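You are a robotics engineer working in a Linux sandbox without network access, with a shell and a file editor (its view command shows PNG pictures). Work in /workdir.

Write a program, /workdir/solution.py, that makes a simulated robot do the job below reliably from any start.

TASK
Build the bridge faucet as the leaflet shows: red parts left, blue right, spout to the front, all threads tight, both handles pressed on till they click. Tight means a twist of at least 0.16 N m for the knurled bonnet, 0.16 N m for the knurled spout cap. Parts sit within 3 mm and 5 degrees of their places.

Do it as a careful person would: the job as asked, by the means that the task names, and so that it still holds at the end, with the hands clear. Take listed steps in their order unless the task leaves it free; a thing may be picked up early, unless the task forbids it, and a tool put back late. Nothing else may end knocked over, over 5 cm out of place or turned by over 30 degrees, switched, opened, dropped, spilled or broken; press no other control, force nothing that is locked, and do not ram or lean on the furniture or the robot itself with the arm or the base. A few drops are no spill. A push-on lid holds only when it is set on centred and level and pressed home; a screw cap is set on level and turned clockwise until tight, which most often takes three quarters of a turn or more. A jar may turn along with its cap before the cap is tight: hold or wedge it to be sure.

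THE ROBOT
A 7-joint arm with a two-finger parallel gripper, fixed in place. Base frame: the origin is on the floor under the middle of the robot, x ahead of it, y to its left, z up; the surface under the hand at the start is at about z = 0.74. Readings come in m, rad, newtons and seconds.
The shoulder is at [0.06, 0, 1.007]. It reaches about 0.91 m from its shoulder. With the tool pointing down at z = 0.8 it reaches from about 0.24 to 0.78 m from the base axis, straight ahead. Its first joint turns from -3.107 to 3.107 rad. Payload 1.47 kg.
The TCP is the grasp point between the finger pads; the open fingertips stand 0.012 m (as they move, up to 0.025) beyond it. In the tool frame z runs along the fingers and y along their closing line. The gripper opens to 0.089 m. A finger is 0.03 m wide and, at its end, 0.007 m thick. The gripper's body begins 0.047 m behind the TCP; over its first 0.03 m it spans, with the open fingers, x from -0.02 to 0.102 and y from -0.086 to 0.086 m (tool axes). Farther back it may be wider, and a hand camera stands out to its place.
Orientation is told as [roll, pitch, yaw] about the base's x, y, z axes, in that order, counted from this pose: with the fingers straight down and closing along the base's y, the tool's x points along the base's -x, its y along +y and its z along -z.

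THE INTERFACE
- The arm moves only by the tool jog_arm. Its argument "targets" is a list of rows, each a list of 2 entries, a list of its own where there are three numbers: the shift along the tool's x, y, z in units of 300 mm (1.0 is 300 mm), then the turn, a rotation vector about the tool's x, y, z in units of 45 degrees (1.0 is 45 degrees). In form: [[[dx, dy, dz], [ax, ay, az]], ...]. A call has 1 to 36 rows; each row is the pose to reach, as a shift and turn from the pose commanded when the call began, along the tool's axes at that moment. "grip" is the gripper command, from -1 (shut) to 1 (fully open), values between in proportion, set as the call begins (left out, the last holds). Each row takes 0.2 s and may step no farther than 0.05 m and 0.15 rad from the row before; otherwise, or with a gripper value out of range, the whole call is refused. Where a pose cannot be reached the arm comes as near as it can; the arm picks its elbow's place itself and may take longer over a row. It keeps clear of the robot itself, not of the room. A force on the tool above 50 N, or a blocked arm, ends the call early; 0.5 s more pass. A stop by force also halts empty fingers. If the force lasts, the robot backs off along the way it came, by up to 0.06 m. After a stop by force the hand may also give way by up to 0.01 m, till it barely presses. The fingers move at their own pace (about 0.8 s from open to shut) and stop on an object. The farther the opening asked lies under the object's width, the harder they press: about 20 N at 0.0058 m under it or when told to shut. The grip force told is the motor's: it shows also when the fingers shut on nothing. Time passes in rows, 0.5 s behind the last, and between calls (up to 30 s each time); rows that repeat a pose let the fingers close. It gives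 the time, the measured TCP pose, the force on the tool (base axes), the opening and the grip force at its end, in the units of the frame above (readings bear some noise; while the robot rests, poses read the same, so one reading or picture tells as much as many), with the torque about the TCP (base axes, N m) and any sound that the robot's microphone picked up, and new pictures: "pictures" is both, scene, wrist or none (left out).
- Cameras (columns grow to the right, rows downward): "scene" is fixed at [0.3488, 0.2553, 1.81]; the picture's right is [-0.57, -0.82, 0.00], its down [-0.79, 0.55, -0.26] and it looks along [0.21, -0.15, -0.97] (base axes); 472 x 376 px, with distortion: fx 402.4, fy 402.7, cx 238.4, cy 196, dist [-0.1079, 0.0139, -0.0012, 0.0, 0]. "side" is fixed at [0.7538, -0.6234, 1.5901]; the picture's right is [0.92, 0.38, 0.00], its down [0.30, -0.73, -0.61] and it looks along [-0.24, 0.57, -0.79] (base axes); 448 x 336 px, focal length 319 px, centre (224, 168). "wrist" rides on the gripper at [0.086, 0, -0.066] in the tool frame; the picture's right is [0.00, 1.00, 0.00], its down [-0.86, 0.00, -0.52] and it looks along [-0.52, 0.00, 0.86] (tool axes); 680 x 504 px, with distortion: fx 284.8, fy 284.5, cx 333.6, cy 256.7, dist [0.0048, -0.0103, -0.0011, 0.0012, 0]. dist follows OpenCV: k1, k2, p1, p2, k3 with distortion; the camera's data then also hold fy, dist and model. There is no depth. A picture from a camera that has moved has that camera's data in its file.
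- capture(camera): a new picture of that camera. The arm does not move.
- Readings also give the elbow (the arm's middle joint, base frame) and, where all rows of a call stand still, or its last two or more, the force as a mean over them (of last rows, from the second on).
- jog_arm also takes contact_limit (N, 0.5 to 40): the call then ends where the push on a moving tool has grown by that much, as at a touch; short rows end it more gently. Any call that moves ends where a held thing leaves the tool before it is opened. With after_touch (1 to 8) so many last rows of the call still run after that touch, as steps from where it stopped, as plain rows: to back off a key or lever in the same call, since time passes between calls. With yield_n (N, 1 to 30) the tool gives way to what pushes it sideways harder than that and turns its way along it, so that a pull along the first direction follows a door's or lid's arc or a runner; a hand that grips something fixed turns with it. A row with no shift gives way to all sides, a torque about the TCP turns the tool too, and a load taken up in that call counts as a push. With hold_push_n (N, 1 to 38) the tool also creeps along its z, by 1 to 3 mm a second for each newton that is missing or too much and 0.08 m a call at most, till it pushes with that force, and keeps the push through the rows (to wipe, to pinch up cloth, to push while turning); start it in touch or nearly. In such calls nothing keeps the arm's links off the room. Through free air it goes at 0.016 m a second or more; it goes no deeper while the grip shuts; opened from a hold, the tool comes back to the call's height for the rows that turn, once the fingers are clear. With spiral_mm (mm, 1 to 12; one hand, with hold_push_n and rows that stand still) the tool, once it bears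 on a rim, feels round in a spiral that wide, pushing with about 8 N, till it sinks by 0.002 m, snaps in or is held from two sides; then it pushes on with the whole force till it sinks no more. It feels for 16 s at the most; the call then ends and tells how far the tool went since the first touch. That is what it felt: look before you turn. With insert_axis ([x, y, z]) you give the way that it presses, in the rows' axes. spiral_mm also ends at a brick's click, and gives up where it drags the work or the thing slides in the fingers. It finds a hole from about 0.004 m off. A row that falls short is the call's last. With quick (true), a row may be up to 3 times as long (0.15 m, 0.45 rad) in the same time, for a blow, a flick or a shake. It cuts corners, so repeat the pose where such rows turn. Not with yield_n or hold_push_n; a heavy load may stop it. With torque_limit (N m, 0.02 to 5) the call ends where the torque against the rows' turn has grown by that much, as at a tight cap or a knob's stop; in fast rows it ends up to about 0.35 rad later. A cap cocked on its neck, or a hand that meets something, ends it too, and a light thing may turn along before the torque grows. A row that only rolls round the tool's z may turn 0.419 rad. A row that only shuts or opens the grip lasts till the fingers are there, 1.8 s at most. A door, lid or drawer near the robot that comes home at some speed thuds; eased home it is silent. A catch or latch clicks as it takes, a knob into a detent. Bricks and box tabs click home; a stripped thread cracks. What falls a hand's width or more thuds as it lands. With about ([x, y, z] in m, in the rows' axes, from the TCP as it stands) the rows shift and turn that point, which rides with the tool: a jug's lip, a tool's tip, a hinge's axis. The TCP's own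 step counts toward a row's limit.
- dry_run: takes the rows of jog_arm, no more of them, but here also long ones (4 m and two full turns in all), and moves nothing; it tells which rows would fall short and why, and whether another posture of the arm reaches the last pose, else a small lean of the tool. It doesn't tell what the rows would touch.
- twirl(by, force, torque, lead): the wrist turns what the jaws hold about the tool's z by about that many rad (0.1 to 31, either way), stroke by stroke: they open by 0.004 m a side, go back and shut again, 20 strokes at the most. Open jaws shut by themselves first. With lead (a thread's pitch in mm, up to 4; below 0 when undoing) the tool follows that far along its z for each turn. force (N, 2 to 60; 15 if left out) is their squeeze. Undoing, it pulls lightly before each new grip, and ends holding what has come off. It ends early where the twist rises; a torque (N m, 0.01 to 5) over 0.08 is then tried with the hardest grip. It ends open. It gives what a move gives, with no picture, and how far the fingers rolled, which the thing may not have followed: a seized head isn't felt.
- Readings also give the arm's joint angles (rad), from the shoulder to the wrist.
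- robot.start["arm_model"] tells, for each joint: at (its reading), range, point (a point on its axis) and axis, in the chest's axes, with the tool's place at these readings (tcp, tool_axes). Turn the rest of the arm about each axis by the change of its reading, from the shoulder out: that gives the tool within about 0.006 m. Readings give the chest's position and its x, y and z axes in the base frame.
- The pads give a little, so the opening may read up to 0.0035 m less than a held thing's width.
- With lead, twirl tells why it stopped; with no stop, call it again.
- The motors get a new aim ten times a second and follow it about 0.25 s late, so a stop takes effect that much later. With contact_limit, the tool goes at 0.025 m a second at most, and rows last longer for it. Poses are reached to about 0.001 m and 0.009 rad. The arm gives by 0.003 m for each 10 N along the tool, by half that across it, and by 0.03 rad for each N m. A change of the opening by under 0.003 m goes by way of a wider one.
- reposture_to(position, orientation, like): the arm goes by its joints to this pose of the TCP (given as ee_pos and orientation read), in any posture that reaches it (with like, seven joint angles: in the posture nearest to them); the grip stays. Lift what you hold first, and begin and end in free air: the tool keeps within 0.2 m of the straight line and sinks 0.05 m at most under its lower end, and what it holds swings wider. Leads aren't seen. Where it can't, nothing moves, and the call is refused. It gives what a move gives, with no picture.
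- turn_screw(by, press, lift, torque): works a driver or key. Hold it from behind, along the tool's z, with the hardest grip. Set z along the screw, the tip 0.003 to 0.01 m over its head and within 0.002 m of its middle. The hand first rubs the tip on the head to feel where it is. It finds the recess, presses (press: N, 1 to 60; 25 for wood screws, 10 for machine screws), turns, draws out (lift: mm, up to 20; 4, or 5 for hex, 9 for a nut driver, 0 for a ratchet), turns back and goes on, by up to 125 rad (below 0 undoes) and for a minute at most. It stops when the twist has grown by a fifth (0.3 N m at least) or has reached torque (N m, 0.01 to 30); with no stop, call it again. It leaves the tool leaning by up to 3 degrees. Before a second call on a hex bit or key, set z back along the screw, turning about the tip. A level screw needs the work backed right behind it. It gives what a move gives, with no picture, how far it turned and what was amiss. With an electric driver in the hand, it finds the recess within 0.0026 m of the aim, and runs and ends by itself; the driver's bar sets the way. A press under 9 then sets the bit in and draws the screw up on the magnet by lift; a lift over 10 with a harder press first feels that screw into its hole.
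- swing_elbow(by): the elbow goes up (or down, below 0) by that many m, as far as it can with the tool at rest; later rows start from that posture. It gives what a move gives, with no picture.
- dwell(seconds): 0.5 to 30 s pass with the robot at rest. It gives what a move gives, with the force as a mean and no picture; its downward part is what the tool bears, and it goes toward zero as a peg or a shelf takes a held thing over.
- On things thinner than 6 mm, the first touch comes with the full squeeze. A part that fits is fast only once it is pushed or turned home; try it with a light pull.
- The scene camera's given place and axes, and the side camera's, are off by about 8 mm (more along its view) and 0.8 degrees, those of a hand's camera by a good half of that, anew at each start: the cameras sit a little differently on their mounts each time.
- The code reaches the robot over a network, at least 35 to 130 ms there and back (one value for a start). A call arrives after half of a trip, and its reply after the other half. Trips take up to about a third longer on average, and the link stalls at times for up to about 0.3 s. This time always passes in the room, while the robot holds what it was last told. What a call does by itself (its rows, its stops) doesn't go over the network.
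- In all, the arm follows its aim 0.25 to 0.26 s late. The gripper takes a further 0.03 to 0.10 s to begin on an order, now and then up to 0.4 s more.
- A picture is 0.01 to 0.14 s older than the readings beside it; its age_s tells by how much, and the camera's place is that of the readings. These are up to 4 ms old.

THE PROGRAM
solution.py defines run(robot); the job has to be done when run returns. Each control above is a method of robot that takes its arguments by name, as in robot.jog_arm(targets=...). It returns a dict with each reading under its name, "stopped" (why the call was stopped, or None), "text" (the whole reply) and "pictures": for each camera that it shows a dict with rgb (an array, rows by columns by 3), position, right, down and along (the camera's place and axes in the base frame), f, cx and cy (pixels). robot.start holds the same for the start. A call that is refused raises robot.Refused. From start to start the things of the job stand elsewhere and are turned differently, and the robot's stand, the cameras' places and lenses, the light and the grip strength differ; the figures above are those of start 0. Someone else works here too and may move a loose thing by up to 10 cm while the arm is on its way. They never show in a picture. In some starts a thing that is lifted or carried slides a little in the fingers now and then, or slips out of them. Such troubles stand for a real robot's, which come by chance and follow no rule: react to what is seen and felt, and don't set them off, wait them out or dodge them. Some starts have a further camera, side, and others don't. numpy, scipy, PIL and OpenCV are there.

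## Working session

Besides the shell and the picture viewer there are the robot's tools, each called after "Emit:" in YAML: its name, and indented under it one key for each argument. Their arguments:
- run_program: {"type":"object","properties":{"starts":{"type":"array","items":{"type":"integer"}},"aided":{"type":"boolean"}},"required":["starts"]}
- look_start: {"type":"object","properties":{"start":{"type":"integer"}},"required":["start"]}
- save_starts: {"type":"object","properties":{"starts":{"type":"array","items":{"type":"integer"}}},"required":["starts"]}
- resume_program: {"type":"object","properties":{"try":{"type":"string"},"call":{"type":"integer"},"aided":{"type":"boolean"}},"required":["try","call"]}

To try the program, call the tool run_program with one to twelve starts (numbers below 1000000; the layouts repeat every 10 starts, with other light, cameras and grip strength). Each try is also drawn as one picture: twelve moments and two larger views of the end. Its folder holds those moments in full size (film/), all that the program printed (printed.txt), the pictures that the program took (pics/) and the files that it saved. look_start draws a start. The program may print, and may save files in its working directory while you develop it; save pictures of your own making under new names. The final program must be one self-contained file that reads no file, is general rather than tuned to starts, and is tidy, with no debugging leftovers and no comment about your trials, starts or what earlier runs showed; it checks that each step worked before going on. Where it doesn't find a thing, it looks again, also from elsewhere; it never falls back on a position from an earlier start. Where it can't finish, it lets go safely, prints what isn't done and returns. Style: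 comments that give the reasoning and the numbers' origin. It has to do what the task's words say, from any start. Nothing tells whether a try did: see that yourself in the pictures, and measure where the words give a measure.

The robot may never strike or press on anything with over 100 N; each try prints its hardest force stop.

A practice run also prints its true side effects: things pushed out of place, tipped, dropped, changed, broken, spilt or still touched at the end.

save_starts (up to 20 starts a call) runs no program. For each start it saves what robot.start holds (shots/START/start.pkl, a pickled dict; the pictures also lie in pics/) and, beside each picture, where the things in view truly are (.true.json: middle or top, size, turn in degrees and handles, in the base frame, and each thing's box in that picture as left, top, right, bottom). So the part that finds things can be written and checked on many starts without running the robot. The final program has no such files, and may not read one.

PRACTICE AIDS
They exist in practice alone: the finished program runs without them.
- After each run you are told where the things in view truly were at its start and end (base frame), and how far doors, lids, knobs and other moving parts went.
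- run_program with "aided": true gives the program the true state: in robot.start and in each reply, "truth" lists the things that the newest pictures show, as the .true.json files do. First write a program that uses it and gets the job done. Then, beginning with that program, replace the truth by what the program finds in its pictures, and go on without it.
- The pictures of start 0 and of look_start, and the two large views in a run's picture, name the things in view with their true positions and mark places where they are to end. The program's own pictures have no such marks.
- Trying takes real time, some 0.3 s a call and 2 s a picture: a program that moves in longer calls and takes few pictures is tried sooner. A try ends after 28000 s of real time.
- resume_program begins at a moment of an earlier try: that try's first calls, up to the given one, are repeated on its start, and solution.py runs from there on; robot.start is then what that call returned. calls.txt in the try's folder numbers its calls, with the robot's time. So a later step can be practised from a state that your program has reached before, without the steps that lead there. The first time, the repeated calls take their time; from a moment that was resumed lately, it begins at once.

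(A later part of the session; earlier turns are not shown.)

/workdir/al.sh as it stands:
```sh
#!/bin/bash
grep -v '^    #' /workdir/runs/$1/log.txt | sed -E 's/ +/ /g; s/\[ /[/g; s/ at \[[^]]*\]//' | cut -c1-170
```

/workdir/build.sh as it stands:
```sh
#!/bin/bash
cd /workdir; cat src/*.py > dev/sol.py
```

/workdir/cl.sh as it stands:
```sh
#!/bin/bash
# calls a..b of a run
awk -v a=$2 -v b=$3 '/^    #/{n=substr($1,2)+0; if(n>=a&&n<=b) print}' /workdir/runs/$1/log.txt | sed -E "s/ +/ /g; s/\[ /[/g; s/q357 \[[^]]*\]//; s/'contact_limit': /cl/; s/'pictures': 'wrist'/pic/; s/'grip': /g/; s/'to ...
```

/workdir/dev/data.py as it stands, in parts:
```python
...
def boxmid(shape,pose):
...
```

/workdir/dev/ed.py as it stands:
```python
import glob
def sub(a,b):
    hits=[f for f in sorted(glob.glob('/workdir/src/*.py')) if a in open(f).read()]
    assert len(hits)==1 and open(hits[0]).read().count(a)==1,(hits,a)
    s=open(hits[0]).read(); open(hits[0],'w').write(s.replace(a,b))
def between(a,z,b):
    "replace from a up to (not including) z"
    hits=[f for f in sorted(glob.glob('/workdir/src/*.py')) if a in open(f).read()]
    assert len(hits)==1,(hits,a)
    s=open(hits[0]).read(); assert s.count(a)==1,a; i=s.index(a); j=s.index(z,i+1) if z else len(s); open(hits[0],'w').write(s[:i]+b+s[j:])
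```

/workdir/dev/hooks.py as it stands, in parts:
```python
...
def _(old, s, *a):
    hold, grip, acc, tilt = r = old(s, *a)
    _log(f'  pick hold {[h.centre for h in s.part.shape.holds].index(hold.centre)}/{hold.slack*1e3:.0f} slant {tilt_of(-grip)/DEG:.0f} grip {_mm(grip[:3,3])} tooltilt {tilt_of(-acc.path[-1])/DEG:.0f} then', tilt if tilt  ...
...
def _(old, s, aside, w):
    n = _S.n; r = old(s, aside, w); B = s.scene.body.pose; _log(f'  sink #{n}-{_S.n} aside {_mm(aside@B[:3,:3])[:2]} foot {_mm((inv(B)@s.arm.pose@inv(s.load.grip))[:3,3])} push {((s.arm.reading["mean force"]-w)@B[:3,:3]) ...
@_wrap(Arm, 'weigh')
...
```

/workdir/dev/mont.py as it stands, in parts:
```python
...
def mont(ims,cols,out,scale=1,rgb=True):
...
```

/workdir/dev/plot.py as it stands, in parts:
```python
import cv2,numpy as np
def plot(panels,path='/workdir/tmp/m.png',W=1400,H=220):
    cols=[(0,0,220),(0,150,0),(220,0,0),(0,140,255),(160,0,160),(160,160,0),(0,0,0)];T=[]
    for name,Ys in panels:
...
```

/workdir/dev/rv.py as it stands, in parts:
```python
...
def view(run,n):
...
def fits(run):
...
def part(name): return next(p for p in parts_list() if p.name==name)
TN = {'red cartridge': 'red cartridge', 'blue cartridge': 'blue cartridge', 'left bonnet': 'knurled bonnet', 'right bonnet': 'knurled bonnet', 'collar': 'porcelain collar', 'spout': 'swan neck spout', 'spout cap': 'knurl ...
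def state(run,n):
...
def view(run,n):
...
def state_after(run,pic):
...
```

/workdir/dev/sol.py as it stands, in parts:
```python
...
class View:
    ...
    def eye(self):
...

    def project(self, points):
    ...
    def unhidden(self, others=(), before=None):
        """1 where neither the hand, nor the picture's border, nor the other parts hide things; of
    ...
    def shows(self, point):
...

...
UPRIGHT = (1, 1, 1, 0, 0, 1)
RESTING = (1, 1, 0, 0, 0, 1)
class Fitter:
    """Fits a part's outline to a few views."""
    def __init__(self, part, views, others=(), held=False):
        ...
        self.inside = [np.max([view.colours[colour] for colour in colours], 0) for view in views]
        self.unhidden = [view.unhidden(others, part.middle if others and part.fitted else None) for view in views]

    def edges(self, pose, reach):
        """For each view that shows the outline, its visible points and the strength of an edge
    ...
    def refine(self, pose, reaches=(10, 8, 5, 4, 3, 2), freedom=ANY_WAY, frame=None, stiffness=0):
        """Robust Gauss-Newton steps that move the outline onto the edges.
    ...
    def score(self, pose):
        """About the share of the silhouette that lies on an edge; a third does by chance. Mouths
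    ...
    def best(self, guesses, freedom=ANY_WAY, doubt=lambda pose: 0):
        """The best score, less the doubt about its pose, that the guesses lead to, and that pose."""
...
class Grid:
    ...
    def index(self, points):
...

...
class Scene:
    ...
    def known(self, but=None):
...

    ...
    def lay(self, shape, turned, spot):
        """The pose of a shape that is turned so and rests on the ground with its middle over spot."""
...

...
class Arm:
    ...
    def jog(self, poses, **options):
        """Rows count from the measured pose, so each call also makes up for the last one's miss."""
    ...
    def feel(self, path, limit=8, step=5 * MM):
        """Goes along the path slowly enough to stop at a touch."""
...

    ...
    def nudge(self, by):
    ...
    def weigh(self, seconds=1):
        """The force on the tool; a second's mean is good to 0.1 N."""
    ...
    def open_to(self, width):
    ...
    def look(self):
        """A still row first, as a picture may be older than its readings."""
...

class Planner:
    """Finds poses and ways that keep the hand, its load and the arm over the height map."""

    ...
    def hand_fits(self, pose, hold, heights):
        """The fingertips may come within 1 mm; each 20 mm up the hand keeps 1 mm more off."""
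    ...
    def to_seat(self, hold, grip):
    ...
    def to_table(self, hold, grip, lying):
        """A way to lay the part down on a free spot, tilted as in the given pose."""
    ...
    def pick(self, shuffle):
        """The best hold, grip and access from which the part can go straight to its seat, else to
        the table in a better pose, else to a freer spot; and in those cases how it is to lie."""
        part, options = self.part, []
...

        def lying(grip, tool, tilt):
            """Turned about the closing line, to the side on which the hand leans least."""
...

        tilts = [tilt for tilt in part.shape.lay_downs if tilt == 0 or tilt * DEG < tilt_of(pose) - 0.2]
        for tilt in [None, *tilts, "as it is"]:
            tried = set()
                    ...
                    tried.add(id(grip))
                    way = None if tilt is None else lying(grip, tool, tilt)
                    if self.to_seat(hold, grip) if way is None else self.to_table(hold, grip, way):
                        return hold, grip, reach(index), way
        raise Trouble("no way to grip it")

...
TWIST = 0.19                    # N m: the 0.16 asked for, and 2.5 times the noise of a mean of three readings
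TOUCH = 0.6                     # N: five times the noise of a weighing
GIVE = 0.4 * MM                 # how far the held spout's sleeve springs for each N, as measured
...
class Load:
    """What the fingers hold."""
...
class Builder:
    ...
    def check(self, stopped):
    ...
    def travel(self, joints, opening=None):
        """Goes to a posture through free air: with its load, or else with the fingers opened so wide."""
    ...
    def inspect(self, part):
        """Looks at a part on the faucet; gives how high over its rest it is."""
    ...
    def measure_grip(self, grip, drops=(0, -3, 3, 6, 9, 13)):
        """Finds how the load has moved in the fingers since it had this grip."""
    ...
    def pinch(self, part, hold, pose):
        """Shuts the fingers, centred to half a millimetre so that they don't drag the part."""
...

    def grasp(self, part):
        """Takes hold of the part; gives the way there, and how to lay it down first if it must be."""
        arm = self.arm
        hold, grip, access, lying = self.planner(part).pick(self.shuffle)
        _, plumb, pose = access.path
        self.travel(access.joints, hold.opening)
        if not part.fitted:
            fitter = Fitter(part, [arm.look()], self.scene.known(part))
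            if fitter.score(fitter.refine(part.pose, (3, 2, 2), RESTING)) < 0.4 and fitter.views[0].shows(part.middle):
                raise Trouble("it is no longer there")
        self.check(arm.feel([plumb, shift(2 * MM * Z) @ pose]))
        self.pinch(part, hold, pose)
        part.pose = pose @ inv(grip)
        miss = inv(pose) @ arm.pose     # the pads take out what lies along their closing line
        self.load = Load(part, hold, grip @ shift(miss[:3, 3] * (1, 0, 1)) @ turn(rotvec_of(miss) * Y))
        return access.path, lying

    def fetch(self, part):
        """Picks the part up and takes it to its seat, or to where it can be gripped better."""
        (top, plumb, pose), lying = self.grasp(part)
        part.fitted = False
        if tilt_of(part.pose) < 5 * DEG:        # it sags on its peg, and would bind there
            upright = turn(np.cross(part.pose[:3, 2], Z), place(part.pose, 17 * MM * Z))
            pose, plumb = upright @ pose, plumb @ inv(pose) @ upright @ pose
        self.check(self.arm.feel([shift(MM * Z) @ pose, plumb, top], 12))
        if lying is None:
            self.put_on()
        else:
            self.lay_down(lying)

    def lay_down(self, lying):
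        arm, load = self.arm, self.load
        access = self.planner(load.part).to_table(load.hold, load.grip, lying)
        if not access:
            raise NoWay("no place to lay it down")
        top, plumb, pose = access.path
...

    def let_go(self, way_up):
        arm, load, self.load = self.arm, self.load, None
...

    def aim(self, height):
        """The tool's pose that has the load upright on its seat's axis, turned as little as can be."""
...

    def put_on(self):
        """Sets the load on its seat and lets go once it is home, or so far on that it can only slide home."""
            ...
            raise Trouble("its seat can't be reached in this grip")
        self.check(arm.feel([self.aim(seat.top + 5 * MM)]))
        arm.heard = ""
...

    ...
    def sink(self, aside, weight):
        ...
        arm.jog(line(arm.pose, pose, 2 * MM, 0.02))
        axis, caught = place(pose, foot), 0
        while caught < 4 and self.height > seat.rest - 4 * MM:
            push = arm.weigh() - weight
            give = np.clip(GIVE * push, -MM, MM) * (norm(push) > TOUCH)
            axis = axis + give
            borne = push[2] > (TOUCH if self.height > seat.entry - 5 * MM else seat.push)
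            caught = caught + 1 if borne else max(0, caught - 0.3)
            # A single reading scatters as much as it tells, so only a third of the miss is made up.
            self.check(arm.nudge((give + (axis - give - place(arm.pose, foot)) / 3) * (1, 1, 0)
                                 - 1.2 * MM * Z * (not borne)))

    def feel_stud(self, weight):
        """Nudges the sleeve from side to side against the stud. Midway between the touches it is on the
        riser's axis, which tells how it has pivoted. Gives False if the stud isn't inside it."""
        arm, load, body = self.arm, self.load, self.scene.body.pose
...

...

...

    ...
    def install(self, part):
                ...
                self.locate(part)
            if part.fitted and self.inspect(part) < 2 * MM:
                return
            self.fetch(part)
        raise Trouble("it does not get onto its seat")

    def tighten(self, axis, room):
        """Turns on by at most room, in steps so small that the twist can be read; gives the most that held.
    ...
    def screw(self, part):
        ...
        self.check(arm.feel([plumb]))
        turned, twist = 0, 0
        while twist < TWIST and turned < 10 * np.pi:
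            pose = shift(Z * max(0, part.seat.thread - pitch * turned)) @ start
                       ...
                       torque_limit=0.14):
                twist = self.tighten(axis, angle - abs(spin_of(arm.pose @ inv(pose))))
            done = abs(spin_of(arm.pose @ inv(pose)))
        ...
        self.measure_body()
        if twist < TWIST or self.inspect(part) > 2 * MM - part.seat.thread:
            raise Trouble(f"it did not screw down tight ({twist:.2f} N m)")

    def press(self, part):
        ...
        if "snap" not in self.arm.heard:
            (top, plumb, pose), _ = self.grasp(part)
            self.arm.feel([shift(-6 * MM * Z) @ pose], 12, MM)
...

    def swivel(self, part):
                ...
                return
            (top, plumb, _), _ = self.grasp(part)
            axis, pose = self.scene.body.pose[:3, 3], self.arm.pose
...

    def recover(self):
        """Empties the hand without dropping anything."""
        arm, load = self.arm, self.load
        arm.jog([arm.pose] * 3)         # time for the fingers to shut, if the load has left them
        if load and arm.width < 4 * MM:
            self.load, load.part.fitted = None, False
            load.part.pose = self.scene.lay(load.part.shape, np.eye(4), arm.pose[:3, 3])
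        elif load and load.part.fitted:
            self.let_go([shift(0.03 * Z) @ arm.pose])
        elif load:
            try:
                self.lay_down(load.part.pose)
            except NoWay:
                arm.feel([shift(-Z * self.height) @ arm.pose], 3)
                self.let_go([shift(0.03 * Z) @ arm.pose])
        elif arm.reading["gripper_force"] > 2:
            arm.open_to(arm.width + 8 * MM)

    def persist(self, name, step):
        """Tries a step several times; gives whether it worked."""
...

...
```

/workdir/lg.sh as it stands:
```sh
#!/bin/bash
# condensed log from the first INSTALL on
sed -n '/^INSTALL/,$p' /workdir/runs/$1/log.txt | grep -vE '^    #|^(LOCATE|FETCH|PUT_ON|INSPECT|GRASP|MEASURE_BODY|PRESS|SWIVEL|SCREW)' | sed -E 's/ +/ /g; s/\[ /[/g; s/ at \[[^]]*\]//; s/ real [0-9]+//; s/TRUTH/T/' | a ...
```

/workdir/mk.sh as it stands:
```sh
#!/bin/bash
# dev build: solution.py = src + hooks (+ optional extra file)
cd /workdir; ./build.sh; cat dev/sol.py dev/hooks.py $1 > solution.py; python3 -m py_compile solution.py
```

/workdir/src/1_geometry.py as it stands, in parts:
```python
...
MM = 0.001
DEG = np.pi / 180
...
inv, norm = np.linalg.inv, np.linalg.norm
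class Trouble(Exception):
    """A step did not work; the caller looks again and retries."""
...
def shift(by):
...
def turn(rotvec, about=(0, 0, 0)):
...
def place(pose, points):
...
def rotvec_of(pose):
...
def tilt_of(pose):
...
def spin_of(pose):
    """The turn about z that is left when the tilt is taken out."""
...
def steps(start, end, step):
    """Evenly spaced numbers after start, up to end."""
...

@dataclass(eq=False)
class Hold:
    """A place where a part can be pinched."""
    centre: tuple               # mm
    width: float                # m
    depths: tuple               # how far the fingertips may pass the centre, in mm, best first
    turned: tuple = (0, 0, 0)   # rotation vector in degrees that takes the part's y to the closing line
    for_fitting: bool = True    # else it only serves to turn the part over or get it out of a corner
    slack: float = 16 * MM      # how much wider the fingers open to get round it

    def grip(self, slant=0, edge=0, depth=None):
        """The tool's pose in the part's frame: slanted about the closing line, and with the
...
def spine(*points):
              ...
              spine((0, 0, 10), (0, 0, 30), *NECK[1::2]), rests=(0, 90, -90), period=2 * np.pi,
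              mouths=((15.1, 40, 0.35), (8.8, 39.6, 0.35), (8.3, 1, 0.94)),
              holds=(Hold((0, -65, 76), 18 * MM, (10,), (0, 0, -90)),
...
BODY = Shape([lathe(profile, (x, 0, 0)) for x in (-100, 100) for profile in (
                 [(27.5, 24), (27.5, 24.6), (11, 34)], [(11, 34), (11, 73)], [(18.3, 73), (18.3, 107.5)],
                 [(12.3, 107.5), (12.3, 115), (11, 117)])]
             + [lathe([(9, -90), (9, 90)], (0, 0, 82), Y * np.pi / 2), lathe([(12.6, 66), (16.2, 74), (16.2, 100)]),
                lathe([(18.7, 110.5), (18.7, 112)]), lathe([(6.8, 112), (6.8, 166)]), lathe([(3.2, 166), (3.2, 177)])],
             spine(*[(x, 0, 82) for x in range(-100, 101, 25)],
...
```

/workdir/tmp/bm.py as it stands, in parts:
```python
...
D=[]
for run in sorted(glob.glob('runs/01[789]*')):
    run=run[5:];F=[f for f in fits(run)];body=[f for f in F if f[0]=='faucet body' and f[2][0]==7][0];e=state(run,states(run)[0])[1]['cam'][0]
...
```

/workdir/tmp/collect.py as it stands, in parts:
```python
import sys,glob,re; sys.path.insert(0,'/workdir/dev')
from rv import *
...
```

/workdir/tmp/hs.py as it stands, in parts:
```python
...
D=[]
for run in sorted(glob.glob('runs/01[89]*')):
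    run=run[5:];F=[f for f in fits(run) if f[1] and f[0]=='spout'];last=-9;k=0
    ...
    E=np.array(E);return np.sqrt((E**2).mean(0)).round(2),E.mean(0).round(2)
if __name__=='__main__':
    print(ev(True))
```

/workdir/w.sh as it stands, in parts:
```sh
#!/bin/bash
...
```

```bash
cd /workdir; cat > tmp/e.py <<'E'
import sys; sys.path.insert(0,'/workdir/dev')
from ed import *
sub('((15.1, 40, 0.35), (8.8, 39.6, 0.35), (8.3, 1, 0.94))','((15, 39.8, 0.35), (8.8, 39.6, 0.35), (8, 1, 0.94))')
E
python3 tmp/e.py; ./build.sh; cat > tmp/a.py <<'E'
import sys,glob,re; sys.path.insert(0,'/workdir/dev')
from rv import *
A=[]
for run in sorted(glob.glob('runs/01[89]*')):
    run=run[5:];E=[];S=[]
    if run[-2:]=='28': continue
    for k,f in enumerate([f for f in fits(run) if f[0]=='faucet body' and f[2][0]>6][:4]):
        V=[view(run,n) for n in f[2]];t=[t for t in V[-1].truth if t['name']==TN[f[0]]][0];s,d=state_after(run,f[2][-1]);R=f[4][:3,:3]
        for v in V: v.camera.error=d['cam'][0]
        F=Fitter(s.body,V,s.known(s.body) if k else ());g=f[4].copy();g[2,3]=s.table
        r=[F.best([g],fr) for fr in (RESTING,UPRIGHT)];S.append(r[0][0])
        E.append([(boxmid(BODY,p)-t['centre'])@R for p in (f[4],r[0][1],r[1][1])])
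    E=np.array(E)*1e3;A+=list(E-E.mean(0))
    print(run[4:],re.sub(' +',' ',f'y old {E[:,0,1].round(1)} rest {E[:,1,1].round(1)} z {E[:,2,2].round(1)} {np.round(S,2)}'))
print(np.array(A).std(0))
E
python3 tmp/a.py
```

```text
start0 y old [-1.4 -1.4 -1.4 -1.7] rest [-1.4 -1.3 -1.3 -1.1] z [-0.7 -0.7 -1.2 -1.2] [0.95 0.94 0.95 0.95]
start1 y old [0.3 1. 0.9 0.7] rest [0.5 1. 1. 1. ] z [-0.2 -0.1 -0.2 -0.1] [0.94 0.95 0.96 0.97]
start4 y old [-0.4 -0.3 -0.5 -0.8] rest [-0.4 -0.7 -0.8 -0.8] z [-1.1 -0.9 -0.9 -0.7] [0.96 0.96 0.97 0.97]
start5 y old [-0.2 -0.1 -0.3 -0.5] rest [-0.2 -0.3 -0.4 -0.6] z [-0.5 -0.6 -0.4 -0.3] [0.97 0.97 0.97 0.97]
start20 y old [-1.9 -2.1 -2. -2.1] rest [-1.9 -2. -1.7 -1.9] z [-0.8 -0.9 -0.7 -0.4] [0.95 0.96 0.95 0.96]
start21 y old [0.4 0.3 0.5 0.4] rest [0.5 0.5 0.5 0.5] z [-0.4 -0.7 -0.6 -0.8] [0.95 0.97 0.97 0.96]
start22 y old [-0.5 -0.4 -0.5 -0.7] rest [-0.7 -0.5 -0.6 -0.8] z [-0.9 -0.8 -0.9 -0.9] [0.93 0.94 0.94 0.92]
start23 y old [-1.1 -0.8 -0.1 -0. ] rest [-1. -1. -0.5 -0.1] z [-0.7 -0.5 -0.8 -0.6] [0.97 0.92 0.93 0.93]
start24 y old [0.5 1.5 1.8 1.7] rest [0.6 0.7 0.8 0.8] z [-1.1 -1. -1.1 -0.9] [0.92 0.96 0.94 0.95]
start25 y old [0.3 1.3 0.8 0.5] rest [0.3 0.9 0.2 0.3] z [-0.5 -0.4 -0.1 -0.2] [0.97 0.95 0.93 0.96]
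start26 y old [-1.6 -1.4 -0.8 -0.9] rest [-1.4 -1.9 -1.3 -1.3] z [-0.7 -0.8 -0.7 -0.6] [0.94 0.96 0.97 0.98]
start27 y old [-0.9 -0.8 -0.7 -0.8] rest [-0.9 -1.1 -1.1 -0.9] z [-0.6 -0.9 -0.7 -0.7] [0.94 0.95 0.97 0.95]
start29 y old [0.6 0.4 0.6 0.6] rest [0.6 0.5 0.6 0.8] z [-0.5 -0.6 -0.7 -0.5] [0.95 0.97 0.97 0.97]
start30 y old [-0.8 -0.7 -0.6 -1.2] rest [-0.7 -0.6 -0.5 -0.6] z [-0.9 -0.7 -0.5 -0.8] [0.93 0.94 0.94 0.96]
start31 y old [-1.3 -0.6 -1.3 -0. ] rest [-0.8 -0.9 -0.8 -0.4] z [-0.6 -0.4 -1. -0.4] [0.9 0.93 0.92 0.96]
[[0.15996585 0.28687723 0.51901524]
 [0.09327821 0.18256612 0.        ]
 [0.09270703 0.18528601 0.13949258]]
```

```bash
cd /workdir; for r in 019_start30 019_start20 018_start0; do ./lg.sh $r | sed -n '/INSTALL.*spout cap/,/tighten/p' | grep -v "^ fixed" | head -22; echo; done
```

```text
INSTALL #433 spout cap
 loose spout cap v[88, 89, 90] 0.88 tilt 117.4 T d[-0.1 0.2 -0.5] tilt 114
 pick hold 0/16 slant 80 grip [20.4 0. 13.6] tooltilt 37 then 30
3;LAY_DOWN #450
TROUBLE no place to lay it down
RECOVER #450
LAY_DOWN #451
INSTALL #468 spout cap
 loose spout cap v[96, 97, 98] 0.99 tilt 115.1 T d[-0.9 0.5 -0.6] tilt 114
 pick hold 0/16 slant 90 grip [-20.7 0. 19. ] tooltilt 25 then None
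2; held v100 0.00 tilt 115.2 T d[-1. 0.9 -0.6] tilt 114 moved [-0.2 -0. 0.1] -0.3
 held v101 0.00 tilt 5.5 T d[-0.3 1.2 0.7] tilt 3 moved [-1.2 -0. 1.9] -5.9 seat [-1.4 -2.2 319.9]
7; fixed spout cap v[102, 103, 104] 0.77 tilt 1.3 T d[-0.1 1.1 -5.3] tilt 0 seat [0.6 -0.1 165.8]
3;2;1;4;1;3;4;3;0; tighten 7 0.19 grip 28.0

INSTALL #472 spout cap
 loose spout cap v[105, 106, 107] 0.95 tilt 114.6 T d[0.9 0.5 -0.8] tilt 114
 pick hold 0/16 slant 90 grip [-20.7 0. 19. ] tooltilt 25 then None
1; held v109 0.00 tilt 114.5 T d[-0.2 0.8 -4.2] tilt 114 moved [-2.1 -0. 2.7] -0.1
 held v110 0.00 tilt 0.3 T d[1.7 0.5 0.3] tilt 1 moved [-0.5 0. 0. ] -0.3 seat [-0.4 0.1 320.6]
2; fixed spout cap v[111, 112, 113] 0.69 tilt 0.8 T d[1.1 1. -2.4] tilt 0 seat [0.5 0.6 168.9]
2;0;0;0;0;3;4;6;3; tighten 8 0.24 grip 27.7

INSTALL #497 spout cap
 loose spout cap v[91, 92, 93] 0.96 tilt 115.4 T d[1. 0.9 -0.5] tilt 114
 pick hold 0/16 slant 90 grip [-20.7 0. 19. ] tooltilt 25 then None
1; held v95 0.00 tilt 115.3 T d[-0.2 0.9 -3.5] tilt 114 moved [-2.2 0. 2.7] -0.1
 held v96 0.00 tilt 0.7 T d[1.5 0.5 0.2] tilt 2 moved [-0.3 0. 0.1] -0.4 seat [1.1 0.2 319.5]
9; fixed spout cap v[97, 98, 99] 0.61 tilt 0.9 T d[1. -0.1 -2.5] tilt 0 seat [0.2 0.6 168.8]
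1;5;1;0;0;0;0;0;2; tighten 17 0.23 grip 20.0
```

```bash
cd /workdir; for r in runs/01[89]*; do echo -n "${r:9}: "; grep "^  tighten" $r/log.txt | awk '{printf "%s/%s(%s) ",$2,$3,$5}'; echo; done; n=$(grep -B1 "^  tighten" runs/018_start0/log.txt | grep '#' | tail -1 | awk '{print substr($1,2)}'); ./cl.sh 018_start0 $((n-18)) $n | awk '{print $1,$3,$(NF-5),$(NF-4),$(NF-3),$(NF-1),$NF}' | paste - - -
```

```text
start0: 8/0.23(20.3) 11/0.23(17.8) 17/0.23(20.0) 
start1: 7/0.23(23.4) 4/0.25(23.6) 6/0.23(24.2) 
start4: 22/0.24(23.6) 9/0.23(28.1) 6/0.23(28.0) 
start5: 10/0.24(21.9) 8/0.26(21.9) 0/0.00(21.3) 28/0.24(21.6) 
start20: 3/0.23(28.1) 7/0.24(27.7) 8/0.24(27.7) 
start21: 5/0.25(26.4) 6/0.23(27.8) 12/0.23(28.0) 
start22: 6/0.23(27.7) 10/0.23(25.0) 8/0.21(27.9) 
start23: 6/0.23(26.6) 8/0.25(26.6) 12/0.23(27.8) 
start24: 12/0.24(27.8) 9/0.24(27.3) 
start25: 8/0.23(28.3) 4/0.23(27.8) 9/0.23(27.8) 
start26: 6/0.23(27.6) 11/0.24(27.4) 10/0.24(27.9) 
start27: 4/0.23(27.9) 9/0.24(25.7) 3/0.26(28.2) 
start28: 
start29: 6/0.24(28.2) 8/0.24(28.2) 5/0.25(27.9) 
start30: 6/0.24(27.7) 8/0.23(24.7) 7/0.19(28.0) 23/0.24(28.2) 
start31: 5/0.23(26.7) 9/0.24(28.1) 8/0.24(27.9) 
#594 jog_1 [0.02 0.0 0.02] 0.0295 20.0	#595 jog_21 grew by the asked; the	#596 jog_1 [-0.01 -0.02 0.21] 0.0295 19.8
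#597 jog_1 [0.02 0.04 0.19] 0.0295 20.2	#598 jog_1 [0.02 -0.01 0.16] 0.0295 20.0	#599 jog_1 [-0.05 -0.03 0.15] 0.0295 19.6
#600 jog_1 [-0.01 -0.06 0.21] 0.0295 19.6	#601 jog_1 [-0.06 -0.05 0.22] 0.0295 20.3	#602 jog_1 [0.01 -0.02 0.23] 0.0295 19.8
#603 jog_1 [-0.03 0.04 0.18] 0.0295 20.0	#604 jog_1 [-0.03 0.0 0.22] 0.0301 19.8	#605 jog_1 [0.0 0.0 0.23] 0.0301 19.5
#606 jog_1 [0.0 -0.03 0.23] 0.0301 19.8	#607 jog_1 [-0.02 -0.05 0.19] 0.0301 19.2	#608 jog_1 [-0.04 -0.07 0.16] 0.0301 19.6
#609 jog_1 [-0.04 -0.04 0.15] 0.0301 19.8	#610 jog_1 [-0.03 -0.03 0.22] 0.0301 19.5	#611 jog_1 [-0.03 0.04 0.16] 0.0301 19.3
#612 jog_1 [0.0 0.05 0.14] 0.0301 20.0		
```

```bash
cd /workdir; cat > tmp/e.py <<'E'
import sys; sys.path.insert(0,'/workdir/dev')
from ed import *
between('''        axis, caught = place(pose, foot), 0''','''    def feel_stud''','''        axis, caught = place(pose, foot), 0
        for _ in range(120):
            push, here = arm.weigh() - weight, place(arm.pose, foot)
            # Further down, friction on the riser takes some weight too.
            caught = caught + 1 if push[2] > (TOUCH if self.height > seat.entry - 5 * MM else seat.push) else 0
            if caught > 3 or self.height < seat.rest - 4 * MM:
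                return
            step = (axis - here) / 3        # a single miss is mostly the arm's coarse steps
            if norm(push[:2]) > TOUCH:
                step = np.clip(GIVE * push, -MM, MM)
                axis = here + step
            self.check(arm.nudge((*step[:2], 0 if caught else -1.2 * MM)))

''')
sub('view.unhidden(others, part.middle if others and part.fitted else None) for view in views]','view.unhidden(others, before) for view in views]')
sub('''        self.unhidden = [view''','''        before = place(part.pose, part.shape.spine[0]) if others and part.fitted else None
        self.unhidden = [view''')
# pick gives the onward access
sub('''        """The best hold, grip and access from which the part can go straight to its seat, else to
        the table in a better pose, else to a freer spot; and in those cases how it is to lie."""''','''        """The best way to take the part straight to its seat, else to the table in a better pose,
        else to a freer spot."""''')
sub('''                    way = None if tilt is None else lying(grip, tool, tilt)
                    if self.to_seat(hold, grip) if way is None else self.to_table(hold, grip, way):
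                        return hold, grip, reach(index), way
''','''                    if onward := (self.to_seat(hold, grip) if tilt == "seat"
                                  else self.to_table(hold, grip, lying(grip, tool, tilt))):
                        return Errand(hold, grip, reach(index), onward, tilt == "seat")
''')
sub('for tilt in [None, *tilts, "as it is"]:','for tilt in ["seat", *tilts, "as it is"]:')
sub('''class Planner:''','''@dataclass
class Errand:
    """How a part is picked up, and where it goes from there."""
    hold: Hold
    grip: np.ndarray
    there: Access
    onward: Access
    to_seat: bool


class Planner:''')
between('''    def grasp(self, part):''','''    def let_go''','''    def grasp(self, part):
        """Takes hold of the part; gives the errand that this begins."""
        arm, errand = self.arm, self.planner(part).pick(self.shuffle)
        _, plumb, pose = errand.there.path
        self.travel(errand.there.joints, errand.hold.opening)
        if not part.fitted:
            fitter = Fitter(part, [arm.look()], self.scene.known(part))
            if fitter.score(fitter.refine(part.pose, (3, 2, 2), RESTING)) < 0.4 and fitter.views[0].shows(part.middle):
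                raise Trouble("it is no longer there")
        self.check(arm.feel([plumb, shift(2 * MM * Z) @ pose]))
        self.pinch(part, errand.hold, pose)
        part.pose = pose @ inv(errand.grip)
        miss = inv(pose) @ arm.pose     # the pads take out what lies along their closing line
        self.load = Load(part, errand.hold, errand.grip @ shift(miss[:3, 3] * (1, 0, 1)) @ turn(rotvec_of(miss) * Y))
        return errand

    def fetch(self, part):
        """Picks the part up and takes it to its seat, or to where it can be gripped better."""
        errand = self.grasp(part)
        top, plumb, pose = errand.there.path
        part.fitted = False
        if tilt_of(part.pose) < 5 * DEG:        # it sags on its peg, and would bind there
            upright = turn(np.cross(part.pose[:3, 2], Z), place(part.pose, 17 * MM * Z))
            pose, plumb = upright @ pose, plumb @ inv(pose) @ upright @ pose
        self.check(self.arm.feel([shift(MM * Z) @ pose, plumb, top], 12))
        (self.put_on if errand.to_seat else self.lay_down)(errand.onward)

    def lay_down(self, access):
        top, plumb, pose = access.path
        self.travel(access.joints)
        self.check(self.arm.feel([plumb]))
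        self.arm.feel([shift(-3 * MM * Z) @ pose], 3, 2 * MM)
        self.let_go([plumb, top])

''')
between('''    def put_on(self):''','''        self.check(arm.feel([self.aim(seat.top + 5 * MM)]))''','''    def put_on(self, access):
        """Sets the load on its seat and lets go once it is home, or so far on that it can only slide home."""
        arm, load = self.arm, self.load
        part, seat = load.part, load.part.seat
        planner = self.planner(part)
        self.measure_grip(load.grip)
        access = planner.to_seat(load.hold, load.grip) or access
        self.travel(access.joints)
        self.measure_grip(load.grip)
        if not planner.hand_fits(self.aim(seat.rest + 4 * MM), load.hold, planner.heights):
            raise Trouble("its seat can't be reached in this grip")
''')
sub('''            (top, plumb, pose), _ = self.grasp(part)''','''            top, plumb, pose = self.grasp(part).there.path''')
sub('''            (top, plumb, _), _ = self.grasp(part)''','''            top, plumb, _ = self.grasp(part).there.path''')
sub('''            if part.fitted and self.inspect(part) < 2 * MM:
                return
''','''            if part.fitted and self.inspect(part) < 2 * MM:
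                return
            later = self.scene.parts[self.scene.parts.index(part) + 1:]
            if any(other.fitted and other.across == part.across for other in later):
                raise Trouble("it doesn't look seated, but other parts are on top of it")
''')
between('''    def recover(self):''','''    def persist''','''    def recover(self):
        """Empties the hand without dropping anything: on a free spot, or else on what is under it."""
        arm, load = self.arm, self.load
        arm.jog([arm.pose] * 3)         # time for the fingers to shut, if the load has left them
        if load and not load.part.fitted and arm.width > 4 * MM:
            load.hold = replace(load.hold, width=round(arm.width, 3))
            with suppress(Trouble):
                if access := self.planner(load.part).to_table(load.hold, load.grip, load.part.pose):
                    self.lay_down(access)
        if self.load and arm.width < 4 * MM:
            self.load, load.part.fitted = None, False
            load.part.pose = self.scene.lay(load.part.shape, np.eye(4), arm.pose[:3, 3])
        elif self.load:
            arm.feel([shift(-Z * self.height) @ arm.pose], 3)
            self.let_go([shift(0.03 * Z) @ arm.pose])
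        elif arm.reading["gripper_force"] > 2:
            arm.open_to(arm.width + 8 * MM)

''')
sub('''        turned, twist = 0, 0
        while twist < TWIST and turned < 10 * np.pi:''','''        turned, twists = 0, [0, 0]
        # A twist that is only just enough must be felt twice. The thread has three turns.
        while twists[-1] < 1.2 * TWIST and twists[-2] < TWIST and turned < 10 * np.pi:''')
sub('''                twist = self.tighten(axis, angle - abs(spin_of(arm.pose @ inv(pose))))''','''                twists = sorted([*twists, self.tighten(axis, angle - abs(spin_of(arm.pose @ inv(pose))))])''')
sub('''        if twist < TWIST or self.inspect(part) > 2 * MM - part.seat.thread:
            raise Trouble(f"it did not screw down tight ({twist:.2f} N m)")''','''        if twists[-1] < TWIST or self.inspect(part) > 2 * MM - part.seat.thread:
            raise Trouble(f"it did not screw down tight ({twists[-1]:.2f} N m)")''')
E
python3 tmp/e.py; python3 - <<'E'
s=open('/workdir/dev/hooks.py').read()
s=s.replace("hold, grip, acc, tilt = r = old(s, *a)","r = old(s, *a); hold, grip, acc, tilt = r.hold, r.grip, r.there, None if r.to_seat else r.onward.path[-1] @ inv(r.grip)")
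s=s.replace('''s.arm.reading["mean force"]''','''s.arm.reading.get("mean force",w)''')
open('/workdir/dev/hooks.py','w').write(s)
E
./mk.sh; cat > tmp/a.py <<'E'
import sys,glob,re; sys.path.insert(0,'/workdir/dev')
from rv import *
import collections
R=collections.defaultdict(list)
for run in sorted(glob.glob('runs/01[89]*')):
    run=run[5:]
    if run[-2:]=='28': continue
    for f in fits(run):
        if f[1] or f[0]=='faucet body' or len(f[3])==6 and tilt_of(f[3][0])>.3: continue
        V=[view(run,n) for n in f[2]];s,d=state_after(run,f[2][-1]);p=next(p for p in s.parts if p.name==f[0]);p.pose=f[3][0];p.fitted=True
        T=[t for t in V[-1].truth if t['name']==TN[f[0]]]
        if not T: continue
        t=min(T,key=lambda t:norm(boxmid(p.shape,f[4])-t['centre']))
        if norm(boxmid(p.shape,f[4])-t['centre'])>.012: continue
        home=inv(f[5]@shift((p.across,0,p.seat.rest)))
        def doubt(pose):
            off=(home@pose)[:3,3];return norm(off[:2])>3*MM+.3*max(0,off[2]) or off[2]<-p.seat.thread-4*MM
        sc,q=Fitter(p,V,s.known(p)).best(f[3],(1,1,1,.1,.1,1),doubt)
        R[f[0].split()[-1]+str(round(t['centre'][2]*500)*2)].append([sc,(boxmid(p.shape,f[4])-t['centre'])[2]*1e3,(boxmid(p.shape,q)-t['centre'])[2]*1e3,(home@q)[2,3]*1e3])
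for k,v in sorted(R.items()): v=np.array(v);print(k,len(v),*[f'{n} {v[:,i].min():.2f} {np.median(v[:,i]):.2f} {v[:,i].max():.2f} |' for i,n in enumerate(('score','old dz','new dz','over rest'))])
E
python3 tmp/a.py
```

```text
bonnet864 30 score 0.76 0.82 0.88 | old dz -1.84 0.26 1.08 | new dz -1.13 0.08 0.89 | over rest -6.05 -4.67 -4.17 |
bonnet868 30 score 0.69 0.78 0.85 | old dz -4.30 -1.85 -0.16 | new dz -5.07 -1.66 0.20 | over rest -4.55 -1.54 -0.11 |
cap924 14 score 0.60 0.66 0.70 | old dz -2.54 -2.01 -0.94 | new dz -0.83 -0.18 0.53 | over rest -4.75 -3.67 -3.11 |
cap928 14 score 0.60 0.69 0.75 | old dz -5.58 -2.52 -1.07 | new dz -1.69 -0.80 0.50 | over rest -0.91 -0.36 0.87 |
cartridge874 30 score 0.84 0.95 0.98 | old dz -1.11 -0.36 0.42 | new dz -0.95 -0.13 0.83 | over rest -0.84 0.29 0.55 |
collar860 15 score 0.41 0.68 0.81 | old dz -0.40 0.37 1.30 | new dz -0.94 0.52 1.65 | over rest -0.42 0.75 1.84 |
handle908 28 score 0.92 0.97 0.98 | old dz -0.66 -0.30 0.21 | new dz -0.78 -0.28 0.29 | over rest -0.33 0.03 0.54 |
spout928 33 score 0.81 0.90 0.98 | old dz -2.76 -2.25 -1.02 | new dz -2.66 -2.11 -1.05 | over rest -0.15 0.60 1.94 |
```

```bash
cd /workdir; cat > tmp/ci.py <<'E'
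import sys,glob,re; sys.path.insert(0,'/workdir/dev')
from rv import *
def load(name):
  D=[]
  for run in sorted(glob.glob('runs/01[789]*')):
    run=run[5:]
    for f in fits(run):
        if f[1] or not f[0].endswith(name) or len(f[3])==6 and tilt_of(f[3][0])>.3: continue
        V=[view(run,n) for n in f[2]];s,d=state_after(run,f[2][-1]);p=next(p for p in s.parts if p.name==f[0]);p.pose=f[3][0];p.fitted=True
        T=[t for t in V[-1].truth if t['name']==TN[f[0]] and norm(boxmid(p.shape,f[4])-t['centre'])<.012]
        if T: D.append((run,f,V,s,p,T[0]))
  return D
def insp(run,f,V,s,p,t):
    home=inv(f[5]@shift((p.across,0,p.seat.rest)))
    def doubt(pose):
        off=(home@pose)[:3,3];return norm(off[:2])>3*MM+.3*max(0,off[2]) or off[2]<-p.seat.thread-4*MM
    F=Fitter(p,V,s.known(p));sc,q=F.best(f[3],(1,1,1,.1,.1,1),doubt);return sc,(home@q)[2,3]*1e3,q,F
def drawseen(F,q,size=250):
    T=[]
    for e in F.edges(q,4):
        v=e.view;u=v.project(e.points);c=v.project(place(q,F.shape.middle));k=size/(np.ptp(v.project(place(q,F.shape.points)),axis=0).max()*1.4+10)
        M=np.array([[k,0,size/2-k*c[0]],[0,k,size/2-k*c[1]]]);im=cv2.warpAffine(v.rgb,M,(size,size),flags=cv2.INTER_CUBIC)
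        for x,ok in zip(u*k+M[:,2],abs(e.steps[e.strength.argmax(1)])<=1): cv2.circle(im,tuple((x*16).astype(int)),14,(0,255,0) if ok else (255,0,0),-1,cv2.LINE_AA,4)
        T.append(im)
    return (T+[T[0]*0]*3)[:3]
if __name__=='__main__':
    R=sorted([(*insp(*d),d[0]) for d in load(sys.argv[1])],key=lambda r:r[0]);print([(r[4][4:],round(r[0],2),round(r[1],1)) for r in R].__repr__().replace('np.float64',''))
    mont(sum((drawseen(r[3],r[2]) for r in R[:4]),[]),6,'tmp/m.png')
E
python3 tmp/ci.py collar
```

```text
[('start31', (0.41), (1.8)), ('start1', (0.55), (0.9)), ('start25', (0.6), (1.8)), ('start24', (0.6), (-0.2)), ('start9', (0.61), (0.1)), ('start5', (0.62), (1.7)), ('start5', (0.64), (1.2)), ('start1', (0.64), (0.6)), ('start26', (0.65), (1.1)), ('start8', (0.65), (1.8)), ('start2', (0.65), (0.1)), ('start4', (0.67), (0.3)), ('start3', (0.68), (0.9)), ('start8', (0.68), (1.9)), ('start22', (0.68), (-0.4)), ('start7', (0.68), (1.0)), ('start30', (0.68), (0.9)), ('start6', (0.7), (0.2)), ('start27', (0.73), (0.8)), ('start8', (0.73), (2.0)), ('start0', (0.75), (0.7)), ('start23', (0.76), (0.8)), ('start20', (0.76), (1.4)), ('start29', (0.78), (-0.4)), ('start21', (0.81), (0.1))]
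```

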